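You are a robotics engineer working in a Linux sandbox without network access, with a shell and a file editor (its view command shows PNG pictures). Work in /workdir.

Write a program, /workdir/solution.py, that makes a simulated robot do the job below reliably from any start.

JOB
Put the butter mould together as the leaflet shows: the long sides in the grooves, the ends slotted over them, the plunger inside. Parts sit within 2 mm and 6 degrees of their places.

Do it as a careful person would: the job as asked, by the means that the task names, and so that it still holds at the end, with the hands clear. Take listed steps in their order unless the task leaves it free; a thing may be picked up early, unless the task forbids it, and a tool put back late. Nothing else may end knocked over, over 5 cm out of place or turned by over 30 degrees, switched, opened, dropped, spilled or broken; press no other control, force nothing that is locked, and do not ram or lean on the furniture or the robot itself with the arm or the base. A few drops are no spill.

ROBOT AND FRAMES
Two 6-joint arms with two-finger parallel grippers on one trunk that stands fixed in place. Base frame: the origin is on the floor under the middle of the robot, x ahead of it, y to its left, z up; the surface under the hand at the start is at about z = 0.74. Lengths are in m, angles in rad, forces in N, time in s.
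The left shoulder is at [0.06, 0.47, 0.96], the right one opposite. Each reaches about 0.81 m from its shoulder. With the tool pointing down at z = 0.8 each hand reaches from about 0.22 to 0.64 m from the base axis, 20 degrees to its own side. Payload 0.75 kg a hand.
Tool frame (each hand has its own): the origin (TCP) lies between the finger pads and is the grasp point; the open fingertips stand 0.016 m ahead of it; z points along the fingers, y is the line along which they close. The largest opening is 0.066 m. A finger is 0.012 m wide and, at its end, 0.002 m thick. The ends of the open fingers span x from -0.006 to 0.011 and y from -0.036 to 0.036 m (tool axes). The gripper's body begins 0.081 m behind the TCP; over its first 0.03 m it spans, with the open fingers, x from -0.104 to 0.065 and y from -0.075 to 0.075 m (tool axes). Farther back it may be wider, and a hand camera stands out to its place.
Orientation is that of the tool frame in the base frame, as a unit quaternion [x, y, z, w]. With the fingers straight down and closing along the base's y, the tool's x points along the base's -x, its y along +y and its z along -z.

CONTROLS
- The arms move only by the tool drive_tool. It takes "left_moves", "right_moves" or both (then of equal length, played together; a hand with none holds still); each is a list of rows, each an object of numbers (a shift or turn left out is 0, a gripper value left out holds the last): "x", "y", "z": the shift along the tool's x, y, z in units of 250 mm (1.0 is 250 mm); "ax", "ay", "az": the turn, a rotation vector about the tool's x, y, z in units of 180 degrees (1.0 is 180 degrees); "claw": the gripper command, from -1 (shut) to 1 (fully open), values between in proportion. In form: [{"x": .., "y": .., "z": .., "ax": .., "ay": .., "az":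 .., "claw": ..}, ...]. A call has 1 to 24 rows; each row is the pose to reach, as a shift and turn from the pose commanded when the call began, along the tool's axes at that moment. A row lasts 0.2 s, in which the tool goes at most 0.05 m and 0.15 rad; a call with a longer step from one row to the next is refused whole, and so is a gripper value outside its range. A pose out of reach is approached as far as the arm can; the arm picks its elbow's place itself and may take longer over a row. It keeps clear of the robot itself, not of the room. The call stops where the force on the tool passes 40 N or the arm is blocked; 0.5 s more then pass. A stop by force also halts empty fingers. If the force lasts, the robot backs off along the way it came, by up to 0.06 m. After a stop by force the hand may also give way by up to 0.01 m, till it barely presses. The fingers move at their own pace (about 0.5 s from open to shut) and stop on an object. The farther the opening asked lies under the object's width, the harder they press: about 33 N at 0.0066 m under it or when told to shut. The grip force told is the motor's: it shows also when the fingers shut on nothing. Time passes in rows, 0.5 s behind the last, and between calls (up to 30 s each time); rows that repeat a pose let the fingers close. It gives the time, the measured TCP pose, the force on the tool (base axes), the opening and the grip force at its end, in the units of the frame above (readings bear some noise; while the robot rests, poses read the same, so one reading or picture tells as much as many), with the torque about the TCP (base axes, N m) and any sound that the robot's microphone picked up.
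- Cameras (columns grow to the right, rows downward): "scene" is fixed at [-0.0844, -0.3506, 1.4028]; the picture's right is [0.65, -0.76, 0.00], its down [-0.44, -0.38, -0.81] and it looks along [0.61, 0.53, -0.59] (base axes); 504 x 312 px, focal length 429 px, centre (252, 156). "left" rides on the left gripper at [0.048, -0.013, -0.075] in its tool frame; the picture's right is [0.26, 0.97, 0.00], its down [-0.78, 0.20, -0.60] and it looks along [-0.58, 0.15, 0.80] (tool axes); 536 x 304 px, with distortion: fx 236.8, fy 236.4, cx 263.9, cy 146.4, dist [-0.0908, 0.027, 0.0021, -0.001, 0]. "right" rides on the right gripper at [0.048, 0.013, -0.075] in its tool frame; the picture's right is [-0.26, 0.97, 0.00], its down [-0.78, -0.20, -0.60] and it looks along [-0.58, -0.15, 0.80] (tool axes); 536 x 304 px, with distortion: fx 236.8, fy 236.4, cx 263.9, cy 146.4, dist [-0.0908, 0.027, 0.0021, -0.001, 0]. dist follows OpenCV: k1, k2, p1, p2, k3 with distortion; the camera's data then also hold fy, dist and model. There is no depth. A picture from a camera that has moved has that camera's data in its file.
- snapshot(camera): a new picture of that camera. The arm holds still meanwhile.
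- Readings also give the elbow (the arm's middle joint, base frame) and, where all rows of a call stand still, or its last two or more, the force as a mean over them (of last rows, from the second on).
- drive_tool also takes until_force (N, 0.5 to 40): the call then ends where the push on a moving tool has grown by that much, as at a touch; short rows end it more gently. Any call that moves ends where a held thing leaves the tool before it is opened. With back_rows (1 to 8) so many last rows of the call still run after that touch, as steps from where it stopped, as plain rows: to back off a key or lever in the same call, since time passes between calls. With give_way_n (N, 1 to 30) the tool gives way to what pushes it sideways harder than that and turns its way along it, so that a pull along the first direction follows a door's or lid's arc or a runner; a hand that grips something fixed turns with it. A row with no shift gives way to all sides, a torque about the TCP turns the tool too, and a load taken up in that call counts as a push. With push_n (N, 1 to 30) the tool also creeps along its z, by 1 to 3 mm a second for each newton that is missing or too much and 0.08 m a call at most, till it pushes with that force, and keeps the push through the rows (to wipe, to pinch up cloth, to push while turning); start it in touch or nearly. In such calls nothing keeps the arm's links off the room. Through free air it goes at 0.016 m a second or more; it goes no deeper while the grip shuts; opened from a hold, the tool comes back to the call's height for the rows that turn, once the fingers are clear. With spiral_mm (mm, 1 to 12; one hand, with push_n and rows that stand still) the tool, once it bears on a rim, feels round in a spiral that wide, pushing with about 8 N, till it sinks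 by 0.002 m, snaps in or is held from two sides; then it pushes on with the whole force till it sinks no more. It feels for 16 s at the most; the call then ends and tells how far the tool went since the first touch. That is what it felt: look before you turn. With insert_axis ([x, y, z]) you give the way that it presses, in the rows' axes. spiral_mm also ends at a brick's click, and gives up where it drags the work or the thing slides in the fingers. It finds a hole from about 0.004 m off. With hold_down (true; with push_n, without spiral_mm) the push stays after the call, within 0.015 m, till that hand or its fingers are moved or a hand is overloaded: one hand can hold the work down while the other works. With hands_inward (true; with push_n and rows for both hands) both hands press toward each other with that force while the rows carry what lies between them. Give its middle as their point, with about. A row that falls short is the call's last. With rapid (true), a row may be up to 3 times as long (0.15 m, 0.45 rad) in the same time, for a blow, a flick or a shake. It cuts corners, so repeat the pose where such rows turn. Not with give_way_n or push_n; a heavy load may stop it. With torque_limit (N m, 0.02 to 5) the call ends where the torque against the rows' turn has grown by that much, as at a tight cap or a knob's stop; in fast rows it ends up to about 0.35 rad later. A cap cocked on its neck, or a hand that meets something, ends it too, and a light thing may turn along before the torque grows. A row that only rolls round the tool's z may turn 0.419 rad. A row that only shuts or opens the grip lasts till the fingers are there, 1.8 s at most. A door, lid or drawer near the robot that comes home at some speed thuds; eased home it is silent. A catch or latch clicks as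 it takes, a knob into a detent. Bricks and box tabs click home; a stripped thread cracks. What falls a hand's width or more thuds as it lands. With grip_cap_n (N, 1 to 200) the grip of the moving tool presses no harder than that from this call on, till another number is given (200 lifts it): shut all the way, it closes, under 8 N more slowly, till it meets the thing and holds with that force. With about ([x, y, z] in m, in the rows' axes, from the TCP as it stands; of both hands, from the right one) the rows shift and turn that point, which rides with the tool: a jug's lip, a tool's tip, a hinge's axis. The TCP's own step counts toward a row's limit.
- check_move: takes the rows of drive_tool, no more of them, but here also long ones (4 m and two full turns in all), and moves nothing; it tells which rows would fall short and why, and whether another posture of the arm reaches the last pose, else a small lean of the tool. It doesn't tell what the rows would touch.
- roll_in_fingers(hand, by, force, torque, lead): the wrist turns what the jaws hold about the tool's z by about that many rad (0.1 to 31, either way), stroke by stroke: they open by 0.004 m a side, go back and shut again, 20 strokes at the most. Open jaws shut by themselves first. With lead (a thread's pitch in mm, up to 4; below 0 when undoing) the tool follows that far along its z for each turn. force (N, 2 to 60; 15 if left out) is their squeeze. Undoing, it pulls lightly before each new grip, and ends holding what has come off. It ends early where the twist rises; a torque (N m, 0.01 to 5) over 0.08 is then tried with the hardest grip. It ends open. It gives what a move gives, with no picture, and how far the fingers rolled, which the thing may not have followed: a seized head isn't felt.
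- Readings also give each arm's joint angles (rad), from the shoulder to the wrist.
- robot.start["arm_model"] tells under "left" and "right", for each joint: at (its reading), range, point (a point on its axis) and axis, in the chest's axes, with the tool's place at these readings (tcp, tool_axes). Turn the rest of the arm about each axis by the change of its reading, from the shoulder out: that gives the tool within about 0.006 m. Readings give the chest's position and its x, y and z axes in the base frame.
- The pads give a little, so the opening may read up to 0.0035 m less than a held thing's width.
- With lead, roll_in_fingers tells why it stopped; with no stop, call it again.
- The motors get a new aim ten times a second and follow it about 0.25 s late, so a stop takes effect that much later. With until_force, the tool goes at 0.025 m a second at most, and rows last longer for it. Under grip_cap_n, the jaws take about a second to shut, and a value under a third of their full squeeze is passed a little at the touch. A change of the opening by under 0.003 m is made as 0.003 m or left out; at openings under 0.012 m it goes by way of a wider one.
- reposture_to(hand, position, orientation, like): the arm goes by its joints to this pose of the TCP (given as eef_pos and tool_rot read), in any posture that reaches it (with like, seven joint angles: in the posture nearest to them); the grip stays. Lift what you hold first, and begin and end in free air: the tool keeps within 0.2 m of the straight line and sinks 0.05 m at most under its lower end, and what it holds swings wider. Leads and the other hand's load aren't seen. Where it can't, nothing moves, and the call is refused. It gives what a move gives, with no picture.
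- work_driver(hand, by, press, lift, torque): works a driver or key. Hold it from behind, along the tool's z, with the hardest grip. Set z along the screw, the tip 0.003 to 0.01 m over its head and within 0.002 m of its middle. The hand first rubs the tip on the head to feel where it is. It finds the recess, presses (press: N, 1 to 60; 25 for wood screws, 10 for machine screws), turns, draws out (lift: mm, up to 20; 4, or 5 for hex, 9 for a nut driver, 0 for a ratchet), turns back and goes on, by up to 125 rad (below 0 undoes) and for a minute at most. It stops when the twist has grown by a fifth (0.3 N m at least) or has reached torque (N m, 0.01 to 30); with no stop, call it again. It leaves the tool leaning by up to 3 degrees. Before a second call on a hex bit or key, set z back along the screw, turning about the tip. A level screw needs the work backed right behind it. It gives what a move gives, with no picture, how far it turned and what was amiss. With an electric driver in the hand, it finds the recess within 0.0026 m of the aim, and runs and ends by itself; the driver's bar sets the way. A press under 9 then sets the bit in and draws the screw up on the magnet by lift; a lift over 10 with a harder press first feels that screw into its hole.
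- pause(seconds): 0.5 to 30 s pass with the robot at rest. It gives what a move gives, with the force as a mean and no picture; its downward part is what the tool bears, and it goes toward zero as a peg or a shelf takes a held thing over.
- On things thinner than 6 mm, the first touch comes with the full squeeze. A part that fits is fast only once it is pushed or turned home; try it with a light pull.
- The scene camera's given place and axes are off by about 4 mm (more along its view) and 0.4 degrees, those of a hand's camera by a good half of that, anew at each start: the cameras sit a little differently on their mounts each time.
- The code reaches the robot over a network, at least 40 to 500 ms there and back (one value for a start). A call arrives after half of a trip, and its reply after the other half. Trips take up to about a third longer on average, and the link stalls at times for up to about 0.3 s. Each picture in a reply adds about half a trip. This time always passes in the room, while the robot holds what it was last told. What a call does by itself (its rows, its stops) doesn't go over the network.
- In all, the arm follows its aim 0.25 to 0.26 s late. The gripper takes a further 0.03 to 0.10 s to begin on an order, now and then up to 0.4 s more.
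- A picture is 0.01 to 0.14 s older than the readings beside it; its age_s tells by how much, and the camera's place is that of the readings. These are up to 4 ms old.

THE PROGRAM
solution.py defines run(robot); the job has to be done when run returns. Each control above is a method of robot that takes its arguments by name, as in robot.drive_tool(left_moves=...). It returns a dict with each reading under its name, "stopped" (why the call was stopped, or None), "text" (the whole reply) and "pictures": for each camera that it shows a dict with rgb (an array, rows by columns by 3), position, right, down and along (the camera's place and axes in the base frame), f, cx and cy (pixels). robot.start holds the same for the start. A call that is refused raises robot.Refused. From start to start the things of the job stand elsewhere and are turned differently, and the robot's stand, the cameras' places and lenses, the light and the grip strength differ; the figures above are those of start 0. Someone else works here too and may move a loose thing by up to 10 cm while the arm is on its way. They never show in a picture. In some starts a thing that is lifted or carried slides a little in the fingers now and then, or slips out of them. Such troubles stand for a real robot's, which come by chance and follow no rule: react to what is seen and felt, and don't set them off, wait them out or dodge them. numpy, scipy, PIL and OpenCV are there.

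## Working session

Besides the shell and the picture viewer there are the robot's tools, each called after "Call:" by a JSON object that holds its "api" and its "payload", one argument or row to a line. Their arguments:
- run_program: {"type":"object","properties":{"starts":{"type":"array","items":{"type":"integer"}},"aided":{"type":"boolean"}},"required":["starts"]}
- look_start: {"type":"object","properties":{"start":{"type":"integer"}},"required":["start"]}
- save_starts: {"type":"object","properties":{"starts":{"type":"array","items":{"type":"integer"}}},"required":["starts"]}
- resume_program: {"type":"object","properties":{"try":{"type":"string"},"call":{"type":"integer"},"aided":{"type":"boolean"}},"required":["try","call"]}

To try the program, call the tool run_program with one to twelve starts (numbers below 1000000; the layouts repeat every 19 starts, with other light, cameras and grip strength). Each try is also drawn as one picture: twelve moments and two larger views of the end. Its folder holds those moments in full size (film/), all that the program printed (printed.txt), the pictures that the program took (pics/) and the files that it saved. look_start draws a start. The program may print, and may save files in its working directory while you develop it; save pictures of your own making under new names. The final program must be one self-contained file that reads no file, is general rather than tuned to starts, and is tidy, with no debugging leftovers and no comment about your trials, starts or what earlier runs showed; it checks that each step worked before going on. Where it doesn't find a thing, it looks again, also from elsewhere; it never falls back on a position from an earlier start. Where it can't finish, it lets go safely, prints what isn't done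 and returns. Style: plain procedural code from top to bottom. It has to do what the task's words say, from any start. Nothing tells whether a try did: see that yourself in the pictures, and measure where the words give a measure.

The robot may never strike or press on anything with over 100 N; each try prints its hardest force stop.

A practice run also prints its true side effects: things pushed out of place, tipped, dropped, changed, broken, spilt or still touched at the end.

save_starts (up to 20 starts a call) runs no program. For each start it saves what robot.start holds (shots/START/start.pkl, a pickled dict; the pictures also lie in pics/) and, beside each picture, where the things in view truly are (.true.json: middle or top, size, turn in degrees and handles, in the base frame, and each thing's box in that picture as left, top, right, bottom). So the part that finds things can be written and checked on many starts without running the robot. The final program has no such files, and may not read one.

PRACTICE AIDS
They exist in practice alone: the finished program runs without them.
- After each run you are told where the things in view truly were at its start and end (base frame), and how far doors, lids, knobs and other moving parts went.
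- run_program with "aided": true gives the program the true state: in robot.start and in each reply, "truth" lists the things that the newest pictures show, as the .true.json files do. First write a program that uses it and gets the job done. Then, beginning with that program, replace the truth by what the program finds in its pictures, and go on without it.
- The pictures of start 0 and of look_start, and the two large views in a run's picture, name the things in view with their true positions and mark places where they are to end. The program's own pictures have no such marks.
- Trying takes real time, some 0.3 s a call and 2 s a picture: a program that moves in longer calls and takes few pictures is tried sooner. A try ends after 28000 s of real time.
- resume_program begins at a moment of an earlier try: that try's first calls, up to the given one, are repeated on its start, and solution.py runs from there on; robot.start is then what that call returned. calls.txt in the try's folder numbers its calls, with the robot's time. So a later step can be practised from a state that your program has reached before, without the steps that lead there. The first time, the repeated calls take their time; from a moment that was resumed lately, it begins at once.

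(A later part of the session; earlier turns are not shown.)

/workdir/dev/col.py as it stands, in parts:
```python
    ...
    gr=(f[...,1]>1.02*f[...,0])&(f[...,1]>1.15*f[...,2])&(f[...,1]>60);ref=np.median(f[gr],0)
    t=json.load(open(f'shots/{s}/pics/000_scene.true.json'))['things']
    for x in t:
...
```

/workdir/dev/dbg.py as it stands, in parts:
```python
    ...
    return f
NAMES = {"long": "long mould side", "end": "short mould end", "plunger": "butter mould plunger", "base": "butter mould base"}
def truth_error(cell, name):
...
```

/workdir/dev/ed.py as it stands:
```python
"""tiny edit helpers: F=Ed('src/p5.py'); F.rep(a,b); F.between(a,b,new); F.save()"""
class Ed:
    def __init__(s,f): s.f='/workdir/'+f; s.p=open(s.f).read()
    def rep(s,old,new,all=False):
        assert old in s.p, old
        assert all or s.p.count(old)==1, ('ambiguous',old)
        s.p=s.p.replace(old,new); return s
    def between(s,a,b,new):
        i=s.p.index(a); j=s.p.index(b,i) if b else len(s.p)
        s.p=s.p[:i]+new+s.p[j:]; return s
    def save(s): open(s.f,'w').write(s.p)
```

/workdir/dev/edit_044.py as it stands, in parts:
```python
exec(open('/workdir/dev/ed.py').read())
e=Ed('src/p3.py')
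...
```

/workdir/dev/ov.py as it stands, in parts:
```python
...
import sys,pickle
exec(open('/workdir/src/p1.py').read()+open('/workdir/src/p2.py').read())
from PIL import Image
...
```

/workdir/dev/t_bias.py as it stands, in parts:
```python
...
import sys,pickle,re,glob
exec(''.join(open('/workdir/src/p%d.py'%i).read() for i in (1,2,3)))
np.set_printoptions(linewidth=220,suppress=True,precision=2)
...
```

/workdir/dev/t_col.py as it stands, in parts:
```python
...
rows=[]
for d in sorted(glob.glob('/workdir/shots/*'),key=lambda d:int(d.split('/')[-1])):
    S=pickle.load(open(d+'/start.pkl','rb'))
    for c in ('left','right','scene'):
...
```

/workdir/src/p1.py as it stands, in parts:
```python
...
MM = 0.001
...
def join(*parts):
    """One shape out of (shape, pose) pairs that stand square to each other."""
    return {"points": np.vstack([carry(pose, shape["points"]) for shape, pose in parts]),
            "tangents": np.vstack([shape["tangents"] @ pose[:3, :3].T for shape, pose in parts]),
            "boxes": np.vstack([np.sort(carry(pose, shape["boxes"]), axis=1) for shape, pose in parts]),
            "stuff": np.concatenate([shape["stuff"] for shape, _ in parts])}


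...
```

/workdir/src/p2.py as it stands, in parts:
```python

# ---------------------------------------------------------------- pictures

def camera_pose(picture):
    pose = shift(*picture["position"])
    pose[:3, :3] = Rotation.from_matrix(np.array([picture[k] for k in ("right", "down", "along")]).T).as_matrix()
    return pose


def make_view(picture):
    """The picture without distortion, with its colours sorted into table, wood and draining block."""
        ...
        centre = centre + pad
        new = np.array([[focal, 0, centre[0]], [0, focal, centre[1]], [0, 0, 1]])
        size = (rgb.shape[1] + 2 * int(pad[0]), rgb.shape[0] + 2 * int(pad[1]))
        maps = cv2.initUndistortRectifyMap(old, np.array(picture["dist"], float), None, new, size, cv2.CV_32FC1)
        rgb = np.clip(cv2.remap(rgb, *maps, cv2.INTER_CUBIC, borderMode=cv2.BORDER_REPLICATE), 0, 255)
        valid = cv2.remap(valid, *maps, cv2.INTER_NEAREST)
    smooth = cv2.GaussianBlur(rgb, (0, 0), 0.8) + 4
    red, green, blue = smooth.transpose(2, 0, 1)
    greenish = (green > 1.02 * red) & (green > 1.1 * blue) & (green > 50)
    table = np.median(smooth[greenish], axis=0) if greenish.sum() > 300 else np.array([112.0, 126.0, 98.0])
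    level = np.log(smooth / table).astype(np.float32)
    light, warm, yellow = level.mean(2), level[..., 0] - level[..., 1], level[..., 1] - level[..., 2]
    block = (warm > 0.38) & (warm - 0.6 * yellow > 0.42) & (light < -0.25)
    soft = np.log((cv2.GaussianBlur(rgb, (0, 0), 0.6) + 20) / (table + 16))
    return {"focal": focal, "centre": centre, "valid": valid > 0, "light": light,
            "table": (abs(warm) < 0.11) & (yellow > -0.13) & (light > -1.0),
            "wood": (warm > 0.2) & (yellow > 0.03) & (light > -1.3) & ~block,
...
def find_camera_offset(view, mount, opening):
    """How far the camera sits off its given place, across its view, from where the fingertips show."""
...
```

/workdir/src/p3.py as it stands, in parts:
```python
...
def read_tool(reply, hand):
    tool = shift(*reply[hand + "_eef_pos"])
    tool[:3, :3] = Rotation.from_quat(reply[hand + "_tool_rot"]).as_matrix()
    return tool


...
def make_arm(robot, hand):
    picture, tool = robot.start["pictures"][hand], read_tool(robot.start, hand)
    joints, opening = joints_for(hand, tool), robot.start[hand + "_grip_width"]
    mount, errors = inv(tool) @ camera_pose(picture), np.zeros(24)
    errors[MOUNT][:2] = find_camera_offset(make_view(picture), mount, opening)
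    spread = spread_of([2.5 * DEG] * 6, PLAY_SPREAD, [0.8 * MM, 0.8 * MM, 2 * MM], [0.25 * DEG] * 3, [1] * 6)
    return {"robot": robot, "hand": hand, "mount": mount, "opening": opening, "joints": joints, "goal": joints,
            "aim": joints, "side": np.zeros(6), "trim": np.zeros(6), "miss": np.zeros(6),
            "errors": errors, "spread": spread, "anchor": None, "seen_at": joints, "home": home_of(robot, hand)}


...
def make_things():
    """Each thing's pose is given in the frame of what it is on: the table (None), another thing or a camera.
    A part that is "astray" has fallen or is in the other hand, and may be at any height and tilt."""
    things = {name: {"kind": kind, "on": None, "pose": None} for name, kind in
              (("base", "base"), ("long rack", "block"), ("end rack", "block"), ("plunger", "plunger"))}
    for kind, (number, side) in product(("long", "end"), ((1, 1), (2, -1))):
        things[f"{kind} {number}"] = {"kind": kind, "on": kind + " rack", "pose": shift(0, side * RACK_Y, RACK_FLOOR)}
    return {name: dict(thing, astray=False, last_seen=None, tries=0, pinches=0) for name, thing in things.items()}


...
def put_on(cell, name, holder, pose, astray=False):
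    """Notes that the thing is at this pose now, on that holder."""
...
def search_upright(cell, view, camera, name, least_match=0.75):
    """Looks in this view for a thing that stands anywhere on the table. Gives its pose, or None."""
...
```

```bash
cd /workdir && python - <<'E'
exec(open('/workdir/dev/ed.py').read())
e=Ed('src/p2.py')
e.rep("greenish = (green > 1.02 * red) & (green > 1.1 * blue) & (green > 50)","greenish = (green ** 2 > 1.25 * red * blue) & (green > 0.92 * red) & (green > 50)")
e.save()
E
cat > dev/t_scene2.py <<'E'
import pickle,glob,json,sys
exec(''.join(open('/workdir/src/p%d.py'%i).read() for i in (1,2,3)))
NM={"base":"butter mould base","long rack":"long mould side","end rack":"short mould end","plunger":"butter mould plunger"}
for d in sorted(glob.glob('/workdir/shots/*'),key=lambda d:int(d.split('/')[-1]))[19:]:
    S=pickle.load(open(d+'/start.pkl','rb')); T=json.load(open(d+'/pics/000_scene.true.json')); T=T['things'] if isinstance(T,dict) else T
    cell={"things":make_things(),"arms":{}}; pic=S['pictures']['scene']; v=make_view(pic); out=[]
    for n in NM:
        p=search_upright(cell,v,camera_pose(pic),n,.55); t=[x for x in T if x['name']==NM[n]]
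        if p is None: out.append('%s MISSED(%d)'%(n,len(t))); continue
        put_on(cell,n,None,p)
        if not t: out.append('%s UNLISTED'%n); continue
        c=np.mean([x.get('centre',x.get('middle')) for x in t],0); err=norm(c[:2]-p[:2,3])/MM
        if err>(16 if len(t)==2 or 'rack' not in n else 45): out.append('%s off %.0f'%(n,err))
    offs=[]
    for h in ('left','right'):
        pic=S['pictures'][h]; offs.append(find_camera_offset(make_view(pic),inv(read_tool(S,h))@camera_pose(pic),S[h+'_grip_width'])/MM)
    if out or abs(np.array(offs)).max()>4.5: print(d.split('/')[-1],out,np.round(offs,1).tolist(),flush=True)
print('done')
E
timeout 550 python dev/t_scene2.py
```

```text
301 ['base MISSED(1)', 'long rack MISSED(2)', 'plunger off 227'] [[4.0, -0.2], [-0.5, -0.2]]
502 ['end rack off 20'] [[1.8, -1.2], [-2.2, -1.8]]
503 [] [[1.8, 5.2], [1.5, -3.0]]
505 ['long rack MISSED(2)'] [[-1.0, -2.0], [-0.8, -1.8]]
506 ['end rack MISSED(2)'] [[1.2, 1.0], [0.0, 0.8]]
509 ['base MISSED(1)'] [[0.5, -1.5], [-1.0, 0.0]]
510 ['end rack off 18'] [[4.5, 1.8], [2.5, 1.0]]
512 ['long rack off 19', 'plunger off 17'] [[-1.5, -1.0], [0.2, 0.0]]
516 ['end rack off 18'] [[0.2, 1.2], [-0.5, 0.2]]
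518 ['end rack MISSED(2)'] [[1.2, -3.2], [0.5, 1.8]]
525 ['plunger MISSED(1)'] [[2.5, 0.0], [3.2, 1.0]]
532 ['end rack off 16'] [[-0.2, 0.5], [-1.5, 4.5]]
533 ['end rack MISSED(2)'] [[0.8, 1.5], [-0.8, 3.8]]
534 ['plunger MISSED(1)'] [[1.8, -3.0], [-2.5, 3.8]]
535 ['base off 18', 'long rack off 18', 'end rack off 20', 'plunger off 19'] [[0.2, -3.5], [1.8, 3.2]]
536 ['plunger off 16'] [[-0.8, -1.5], [0.8, -1.5]]
538 [] [[0.5, 0.5], [1.0, 4.8]]
540 ['base MISSED(1)', 'long rack off 26', 'plunger off 23'] [[-1.2, -1.0], [-0.2, 1.2]]
541 ['base off 20', 'end rack off 28', 'plunger off 20'] [[3.5, -0.2], [2.0, -0.5]]
547 ['base MISSED(1)', 'long rack off 34', 'end rack off 19', 'plunger off 33'] [[-0.8, 2.5], [-2.2, 3.5]]
549 ['base off 17', 'end rack off 21'] [[1.0, -1.5], [-1.0, 2.0]]
550 ['base MISSED(1)'] [[0.5, 3.5], [-1.8, -1.0]]
553 ['plunger off 16'] [[-0.2, 0.5], [3.2, 0.8]]
555 ['long rack off 18', 'plunger off 18'] [[3.8, 2.2], [-0.2, -1.2]]
557 ['long rack MISSED(2)'] [[2.8, 0.0], [-5.0, 2.8]]
558 ['base off 23', 'long rack off 620', 'end rack off 661', 'plunger off 28'] [[2.0, 1.0], [1.5, 1.8]]
done
```

```bash
cd /workdir && for s in 300 302 303 304 305; do echo == $s; sed -n '/INJECTED/,$p' runs/045_start$s/dbg.txt | grep -E "SEARCH|GRIP|hand_over|FAILED|TROUBLE|NOTE" | cut -c1-150 | head -60; done | cut -c1-135 | head -150
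```

```text
== 300
c263 p86 TROUBLE the left arm was stopped: INJECTED drop of end 1
c280 p90 SEARCH end 1  e0.90 s85 [408.6 14.6 803.9 | -0.27 -24.64 162.35] true-est [-14.   8.  10.] tilt 21  6s
c282 p91 SEARCH end 1 hint e1.00 s56 [404.3 22.0 812.8 | 3.86 -29.34 158.22] true-est [-11.   2.   2.] tilt 21  1s
c282 p91 NOTE found end 1 [404.3 22.0 812.8 | 3.86 -29.34 158.22]
c282 p91 NOTE take off ['end 1']
c286 p92 sight right end 1 FAILED fits 5 m0.65 s53 z1.2 moved [0.0 0.0 0.0 | -0.00 0.00 0.00]
c288 p93 sight right end 1 FAILED fits 5 m0.74 s40 z2.1 moved [0.0 0.0 0.0 | -0.00 0.00 0.00]
c292 p95 GRIP end 1 right [-20.0 0.0 34.6 | 180.00 0.00 0.00] at [372.5 10.2 759.5 | -16.83 -36.14 153.15]
c296 p97 sight right end 1 FAILED fits 5 m0.15 s11 z0.7 moved [-0.0 -0.0 0.0 | -0.00 -0.00 -0.00]
c296 p97 TROUBLE the end 1 has moved
c308 p98 NOTE take off ['end 1']
c312 p100 GRIP end 1 left [0.0 0.0 34.6 | 176.99 -0.00 -32.80] at [402.7 23.6 811.3 | 4.96 -29.82 158.43]
c353 p113 GRIP end 1 left [0.0 0.0 34.6 | 180.00 0.00 0.00] at [422.6 272.8 740.0 | 0.00 0.00 151.47]
c400 p126 GRIP plunger left [0.0 0.0 71.0 | 127.28 127.28 0.00] at [592.2 296.4 740.0 | -0.00 0.00 7.91]
c410 p129 TROUBLE the left arm was stopped: INJECTED drop of plunger
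c427 p133 SEARCH plunger  e0.92 s26 [390.8 -6.2 757.8 | -6.61 8.97 -21.48] true-est [-39.  62.  58.] tilt 0  3s
c431 p134 SEARCH plunger hint e0.91 s44 [353.0 61.5 814.5 | 1.01 -0.16 71.13] true-est [ 6. -2.  0.] tilt 0  4s
c435 p135 SEARCH plunger hint e0.73 s23 [377.0 -17.3 742.3 | -7.04 0.17 161.80] true-est [-14.  76.  73.] tilt 0  1s
c437 p136 SEARCH plunger  False False ['[359.  59. 858.] yaw 72.0 tilt 0'] 1s
c439 p137 SEARCH plunger  e0.97 s74 [370.1 53.8 813.6 | -1.11 0.37 71.16] true-est [-11.   4.   1.] tilt 0  3s
c441 p138 SEARCH plunger hint e0.91 s25 [369.6 55.0 815.4 | 0.39 -0.97 71.23] true-est [-10.   5.  -0.] tilt 0  0s
c441 p138 NOTE found plunger [369.6 55.0 815.4 | 0.39 -0.97 71.23]
c441 p138 NOTE take off ['plunger']
c443 p139 GRIP plunger left [0.0 0.0 71.0 | 127.28 127.28 0.00] at [370.1 55.2 814.9 | 0.99 -0.60 71.67]
c464 p146 GRIP plunger left [0.0 0.0 71.0 | 127.28 127.28 0.00] at [359.9 324.3 740.0 | 0.00 -0.00 63.93]
c506 p158 NOTE true up plunger [1.1  0.41 0.  ]
== 302
c74 p24 TROUBLE the left arm was stopped: INJECTED drop of long 2
c91 p28 SEARCH long 2  e0.89 s128 [613.1 314.2 745.7 | 59.96 -31.72 -48.81] true-est [-7.  9. -1.] tilt 65  10s
c93 p29 SEARCH long 2 hint e0.93 s140 [613.5 313.3 744.3 | 59.65 -32.05 -48.79] true-est [-7. 10.  0.] tilt 65  9s
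c93 p29 NOTE found long 2 [613.5 313.3 744.3 | 59.65 -32.05 -48.79]
c106 p34 GRIP long 2 left [12.9 17.5 30.0 | -15.70 119.27 -119.27] at [612.6 314.8 745.9 | 59.82 -31.11 -48.35]
c121 p40 CHECKPOINT hand_over left long 2
c154 p47 GRIP long 2 left [20.0 0.0 42.0 | 180.00 0.00 0.00] at [359.6 -23.1 740.0 | -0.01 -0.01 56.42]
c241 p77 NOTE unseen long 1
c257 p83 NOTE unseen long 1
c277 p90 GRIP end 2 right [0.0 0.0 34.6 | 0.00 159.00 0.00] at [646.6 -248.0 748.0 | 0.00 0.00 -33.81]
c295 p95 GRIP end 2 left [0.0 0.0 34.6 | 180.00 0.00 0.00] at [359.3 0.2 740.0 | -0.01 -0.00 57.31]
c388 p126 NOTE let slide [ 0.44  1.51 27.05 -0.05 -0.29  1.  ]
c397 p128 sight left base FAILED fits 5 m0.58 s198 z1.0 moved [0.0 -0.0 0.0 | -0.00 -0.00 -0.00]
c404 p130 GRIP end 1 right None at [677.4 -202.2 748.0 | 0.01 -0.00 -33.99]
c416 p133 GRIP end 1 right [0.0 0.0 34.6 | 0.00 150.00 0.00] at [659.4 -200.5 748.0 | 0.00 -0.00 -18.85]
c436 p139 GRIP end 1 left [0.0 0.0 34.6 | 180.00 0.00 0.00] at [362.3 5.6 740.0 | -0.01 -0.00 58.20]
c488 p155 GRIP plunger left [0.0 0.0 71.0 | 127.28 127.28 0.00] at [615.0 445.9 740.0 | -0.00 0.00 86.76]
c490 p156 TROUBLE the plunger has moved
c509 p161 GRIP plunger left [0.0 0.0 71.0 | 127.28 127.28 0.00] at [546.5 418.0 740.0 | -0.00 0.00 86.32]
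c519 p164 TROUBLE the left arm was stopped: INJECTED drop of plunger
c536 p168 SEARCH plunger  e0.97 s50 [553.6 208.3 814.7 | -0.49 -1.04 40.37] true-est [-4.  8.  0.] tilt 0  3s
c538 p169 SEARCH plunger hint e0.92 s37 [554.3 208.2 814.0 | -1.28 -0.77 39.90] true-est [-4.  7.  1.] tilt 0  3s
c538 p169 NOTE found plunger [554.3 208.2 814.0 | -1.28 -0.77 39.90]
c538 p169 NOTE take off ['plunger']
c540 p170 GRIP plunger left [0.0 0.0 71.0 | 127.28 127.28 0.00] at [553.7 207.5 814.7 | -0.10 -1.11 40.39]
c565 p179 GRIP plunger left [0.0 0.0 71.0 | 127.28 127.28 0.00] at [399.1 374.2 740.0 | 0.00 0.00 74.50]
== 303
c65 p21 TROUBLE the left arm was stopped: INJECTED drop of long 1
c82 p25 SEARCH long 1  e0.96 s106 [546.9 160.8 762.9 | 0.70 0.27 121.29] true-est [ 2. -1. -1.] tilt 0  7s
c84 p26 SEARCH long 1 hint e0.96 s115 [548.5 161.5 761.8 | -0.18 -0.47 121.02] true-est [ 1. -1.  0.] tilt 0  6s
c84 p26 NOTE found long 1 [548.5 161.5 761.8 | -0.18 -0.47 121.02]
c84 p26 NOTE take off ['long 1']
c86 p27 GRIP long 1 left [-38.0 0.0 42.0 | 179.01 -0.00 -18.82] at [547.5 161.0 762.6 | 0.73 0.32 121.34]
c92 p29 TROUBLE the left arm was stopped: stopped in row 6 (left hand): the held thing left the tool; the commanded pose is now the mea
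c109 p33 SEARCH long 1  e0.95 s105 [547.2 157.6 762.3 | 0.03 0.17 121.00] true-est [ 2. -2. -0.] tilt 0  6s
c111 p34 SEARCH long 1 hint e0.98 s119 [547.8 157.9 761.9 | -0.16 -0.32 120.98] true-est [ 1. -2.  0.] tilt 0  6s
c111 p34 NOTE found long 1 [547.8 157.9 761.9 | -0.16 -0.32 120.98]
c111 p34 NOTE take off ['long 1']
c113 p35 GRIP long 1 left [-38.0 0.0 42.0 | 179.01 -0.00 -18.82] at [547.1 157.7 762.6 | 0.47 0.02 121.14]
c129 p40 GRIP long 1 left [20.0 0.0 42.0 | 180.00 0.00 0.00] at [398.3 24.2 740.0 | 0.00 0.00 127.87]
c150 p47 GRIP long 1 left [20.0 0.0 42.0 | 180.00 0.00 0.00] at [378.0 50.9 740.0 | 0.00 0.00 127.46]
c188 p60 GRIP end 2 right [0.0 0.0 34.6 | 0.00 180.00 0.00] at [536.1 -211.3 748.0 | 0.00 -0.00 -28.20]
c206 p65 GRIP end 2 left [0.0 0.0 34.6 | 180.00 0.00 0.00] at [351.1 6.0 740.0 | -0.00 -0.00 57.45]
c240 p76 NOTE let slide [-1.25 -0.83 23.61 -0.26 -0.16 -0.3 ]
c254 p79 GRIP end 1 right [0.0 0.0 34.6 | 0.00 177.00 0.00] at [561.7 -162.3 748.0 | 0.00 -0.00 -28.30]
c276 p86 GRIP end 1 left [0.0 0.0 34.6 | 180.00 0.00 0.00] at [354.4 5.7 740.0 | -0.00 0.00 57.72]
c287 p89 TROUBLE the left arm was stopped: INJECTED drop of end 1
c304 p93 SEARCH end 1  e0.88 s84 [345.6 -10.1 739.6 | -82.82 -39.69 42.28] true-est [1. 2. 5.] tilt 90  5s
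c306 p94 SEARCH end 1 hint e0.96 s81 [348.3 -7.4 741.6 | 49.10 -94.21 -96.88] true-est [-1. -0.  3.] tilt 90  5s
c306 p94 NOTE found end 1 [348.3 -7.4 741.6 | 49.10 -94.21 -96.88]
c316 p97 GRIP end 1 right [17.0 18.0 26.3 | 90.00 0.00 0.00] at [349.2 -10.8 746.3 | 46.02 -96.04 -94.08]
c327 p101 CHECKPOINT hand_over right end 1
c358 p108 GRIP end 1 left [0.0 0.0 34.6 | 180.00 0.00 0.00] at [377.5 49.6 740.0 | -0.00 -0.01 127.92]
c374 p113 GRIP end 1 left [0.0 0.0 34.6 | 180.00 0.00 0.00] at [380.4 47.7 740.0 | -0.00 -0.01 127.65]
c424 p127 GRIP plunger left [0.0 0.0 71.0 | 127.28 -127.28 -0.00] at [542.5 361.7 740.0 | 0.00 -0.00 -37.18]
== 304
c334 p122 TROUBLE the left arm was stopped: INJECTED drop of end 2
c351 p126 SEARCH end 2  e0.74 s51 [450.6 131.3 821.1 | 82.09 -39.20 -29.61] true-est [ 5.  1. -1.] tilt 90  4s
c353 p127 SEARCH end 2 hint e0.88 s50 [453.5 127.4 818.6 | 85.73 -35.97 -34.41] true-est [2. 5. 2.] tilt 90  3s
c353 p127 NOTE found end 2 [453.5 127.4 818.6 | 85.73 -35.97 -34.41]
c353 p127 NOTE take off ['end 2']
c355 p128 GRIP end 2 left [17.0 18.0 26.3 | 0.00 127.28 -127.28] at [454.6 127.3 819.7 | 85.46 -34.48 -35.27]
c364 p131 CHECKPOINT hand_over left end 2
c399 p139 GRIP end 2 left [0.0 0.0 34.6 | 180.00 0.00 0.00] at [342.0 -26.8 740.0 | -0.00 -0.00 57.51]
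c423 p147 NOTE unseen long 2
c430 p150 SEARCH long 2  False False ['[507. 132. 785.] yaw -120.0 tilt 0', '[447. 167. 785.] yaw -120.0 tilt 8'] 3s
c432 p151 SEARCH long 2  e0.75 s89 [470.8 153.0 770.4 | -82.49 -52.83 41.30] true-est [ 2. -1. 17.] tilt 8  3s
c434 p152 SEARCH long 2 hint False False ['[507. 132. 785.] yaw -120.0 tilt 0', '[447. 167. 785.] yaw -120.0 tilt 8'] 8s
c436 p153 SEARCH long 2 hint e0.65 s45 [455.4 160.1 800.6 | -104.33 -70.65 29.03] true-est [13. -6.  1.] tilt 8  4s
c438 p154 SEARCH long 2  e0.68 s51 [451.1 158.7 772.7 | 63.64 32.29 56.93] true-est [ 32. -13.   1.] tilt 0  5s
c440 p155 SEARCH long 2 hint e0.72 s60 [418.0 176.2 788.6 | 78.29 48.75 43.59] true-est [ 3.  6. -4.] tilt 8  5s
c442 p156 SEARCH long 2 hint e0.65 s66 [407.1 189.1 812.6 | 57.90 45.60 36.99] true-est [ 15.  -8. -37.] tilt 8  4s
c444 p157 SEARCH long 2  False False ['[507. 132. 785.] yaw -120.0 tilt 0', '[447. 167. 785.] yaw -120.0 tilt 8'] 3s
c446 p158 SEARCH long 2  False False ['[507. 132. 785.] yaw -120.0 tilt 0', '[447. 167. 785.] yaw -120.0 tilt 8'] 1s
c450 p159 SEARCH long 2  e0.68 s38 [725.4 78.6 764.8 | -33.94 136.68 -98.14] true-est [-229.   80.   30.] tilt 0  4s
c454 p160 SEARCH long 2 hint False False ['[507. 132. 785.] yaw -120.0 tilt 0', '[447. 167. 785.] yaw -120.0 tilt 8'] 0s
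c456 p161 SEARCH long 2 hint False False ['[507. 132. 785.] yaw -120.0 tilt 0', '[447. 167. 785.] yaw -120.0 tilt 8'] 1s
c458 p162 SEARCH long 2  e0.76 s73 [392.6 189.0 779.1 | 48.11 27.12 56.24] true-est [ 34. -10. -12.] tilt 8  4s
c460 p163 SEARCH long 2 hint False False ['[507. 132. 785.] yaw -120.0 tilt 0', '[447. 167. 785.] yaw -120.0 tilt 8'] 3s
c462 p164 SEARCH long 2 hint e0.68 s51 [450.0 163.9 792.0 | 63.24 25.97 66.28] true-est [-26.  17. -20.] tilt 8  4s
c466 p165 SEARCH long 2  e0.93 s59 [400.6 144.5 823.9 | 148.67 86.23 -17.01] true-est [ 50.  29. -10.] tilt 8  4s
c470 p166 SEARCH long 2 hint e0.91 s25 [415.1 183.6 765.1 | 67.25 41.10 47.30] true-est [ 7. -2. 13.] tilt 8  3s
c472 p167 SEARCH long 2 hint e0.69 s29 [523.6 -402.3 763.7 | 81.89 -59.48 -76.05] true-est [ 13. 536.  22.] tilt 0  4s
c474 p168 SEARCH long 2  False False ['[507. 132. 785.] yaw -120.0 tilt 0', '[447. 167. 785.] yaw -120.0 tilt 8'] 2s
c476 p169 SEARCH long 2  False False ['[507. 132. 785.] yaw -120.0 tilt 0', '[447. 167. 785.] yaw -120.0 tilt 8'] 2s
c476 p169 TROUBLE the long 2 wasn't found
c490 p173 SEARCH long 2  e0.66 s95 [406.8 178.1 788.9 | 91.33 51.82 43.93] true-est [15.  3.  2.] tilt 8  4s
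c492 p174 SEARCH long 2 hint False False ['[507. 132. 785.] yaw -120.0 tilt 0', '[447. 167. 785.] yaw -120.0 tilt 8'] 4s
c494 p175 SEARCH long 2 hint False False ['[507. 132. 785.] yaw -120.0 tilt 0', '[447. 167. 785.] yaw -120.0 tilt 8'] 4s
c496 p176 SEARCH long 2  e0.73 s85 [470.7 152.8 771.4 | -83.24 -52.96 41.26] true-est [ 2. -1. 17.] tilt 8  4s
c498 p177 SEARCH long 2 hint e0.72 s29 [454.5 -409.2 761.5 | 74.04 66.99 86.15] true-est [ 23. 537.  22.] tilt 0  4s
c502 p178 SEARCH long 2 hint False False ['[507. 132. 785.] yaw -120.0 tilt 0', '[447. 167. 785.] yaw -120.0 tilt 8'] 4s
c506 p179 SEARCH long 2  e0.69 s32 [525.3 -408.1 762.3 | -56.36 -78.17 61.69] true-est [ 12. 542.  23.] tilt 0  4s
c510 p180 SEARCH long 2 hint False False ['[507. 132. 785.] yaw -120.0 tilt 0', '[447. 167. 785.] yaw -120.0 tilt 8'] 5s
c512 p181 SEARCH long 2 hint False False ['[507. 132. 785.] yaw -120.0 tilt 0', '[447. 167. 785.] yaw -120.0 tilt 8'] 4s
c516 p182 SEARCH long 2  e0.79 s58 [444.7 160.9 833.9 | 149.16 84.86 5.47] true-est [ -2.   9. -19.] tilt 8  3s
c518 p183 SEARCH long 2 hint e0.83 s85 [470.9 153.0 770.9 | -81.26 -53.08 40.52] true-est [ 2. -1. 16.] tilt 8  4s
c520 p184 SEARCH long 2 hint False False ['[507. 132. 785.] yaw -120.0 tilt 0', '[447. 167. 785.] yaw -120.0 tilt 8'] 4s
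c522 p185 SEARCH long 2  False False ['[507. 132. 785.] yaw -120.0 tilt 0', '[447. 167. 785.] yaw -120.0 tilt 8'] 1s
c526 p186 SEARCH long 2  e0.68 s38 [719.5 75.5 772.0 | 107.29 27.30 9.49] true-est [-223.   83.   23.] tilt 0  5s
c530 p187 SEARCH long 2 hint False False ['[507. 132. 785.] yaw -120.0 tilt 0', '[447. 167. 785.] yaw -120.0 tilt 8'] 0s
c532 p188 SEARCH long 2 hint False False ['[507. 132. 785.] yaw -120.0 tilt 0', '[447. 167. 785.] yaw -120.0 tilt 8'] 1s
c534 p189 SEARCH long 2  e0.95 s36 [448.3 159.9 755.7 | -6.43 -5.40 60.64] true-est [ 3.  6. -0.] tilt 8  4s
c536 p190 SEARCH long 2 hint e0.93 s54 [440.6 163.7 814.2 | 150.58 86.29 6.28] true-est [3. 5. 1.] tilt 8  4s
c536 p190 NOTE found long 2 [440.6 163.7 814.2 | 150.58 86.29 6.28]
c536 p190 NOTE take off ['long 2']
c538 p191 GRIP long 2 left None at [442.5 164.2 812.4 | 149.73 85.97 6.39]
c543 p192 SEARCH long 2  e0.65 s33 [453.5 150.0 801.9 | -94.77 -55.46 40.61] true-est [24. -1. -8.] tilt 8  3s
c545 p193 SEARCH long 2 hint e0.80 s54 [792.5 44.7 752.8 | -90.01 2.55 2.08] true-est [-286.   57.   32.] tilt 0  5s
c547 p194 SEARCH long 2 hint e0.73 s56 [826.4 -18.9 747.5 | 69.03 -26.87 -25.33] true-est [-303.  174.   29.] tilt 0  2s
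c549 p195 SEARCH long 2  e0.71 s63 [415.4 181.3 782.2 | 75.55 45.86 44.93] true-est [12. -3.  0.] tilt 8  3s
c551 p196 SEARCH long 2 hint e0.68 s30 [523.8 -407.1 764.5 | -58.41 -79.20 60.44] true-est [ 13. 541.  22.] tilt 0  5s
c555 p197 SEARCH long 2 hint False False ['[507. 132. 785.] yaw -120.0 tilt 0', '[453. 163. 785.] yaw -120.0 tilt 8'] 4s
c559 p198 SEARCH long 2  e0.71 s33 [522.7 -404.8 766.1 | -58.72 -79.86 59.69] true-est [ 14. 538.  20.] tilt 0  5s
c563 p199 SEARCH long 2 hint False False ['[507. 132. 785.] yaw -120.0 tilt 0', '[453. 163. 785.] yaw -120.0 tilt 8'] 3s
c565 p200 SEARCH long 2 hint False False ['[507. 132. 785.] yaw -120.0 tilt 0', '[453. 163. 785.] yaw -120.0 tilt 8'] 4s
== 305
c228 p70 TROUBLE the left arm was stopped: INJECTED drop of end 1
c245 p74 SEARCH end 1  e0.96 s76 [508.5 -22.5 746.0 | 85.75 -34.25 -34.78] true-est [ 2. -5. -1.] tilt 90  4s
c249 p75 SEARCH end 1 hint e0.97 s109 [506.8 -28.6 743.9 | 84.21 -33.35 -35.03] true-est [3. 2. 0.] tilt 90  6s
c249 p75 NOTE found end 1 [506.8 -28.6 743.9 | 84.21 -33.35 -35.03]
c258 p78 GRIP end 1 left [-21.9 17.2 26.3 | -18.62 117.56 -117.56] at [508.0 -24.1 744.9 | 85.73 -34.32 -34.87]
```

```bash
cd /workdir; ls; wc -l src/*; cat dev/build.sh
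```

```text
dev
pics
runs
shots
solution.py
src
start0
  217 src/p1.py
  301 src/p2.py
  567 src/p3.py
  385 src/p4.py
  444 src/p5.py
 1914 total
#!/bin/sh
# build.sh [final | testfile [file after the hooks]]
cd /workdir
if [ "$1" = final ]; then cat src/p1.py src/p2.py src/p3.py src/p4.py src/p5.py | grep -v '^ *say(' > solution.py
else cat src/p1.py src/p2.py src/p3.py src/p4.py src/p5.py $1 dev/dbg.py $2 > solution.py; fi
python -c "compile(open('solution.py').read(),'s','exec')" && wc -l solution.py
```

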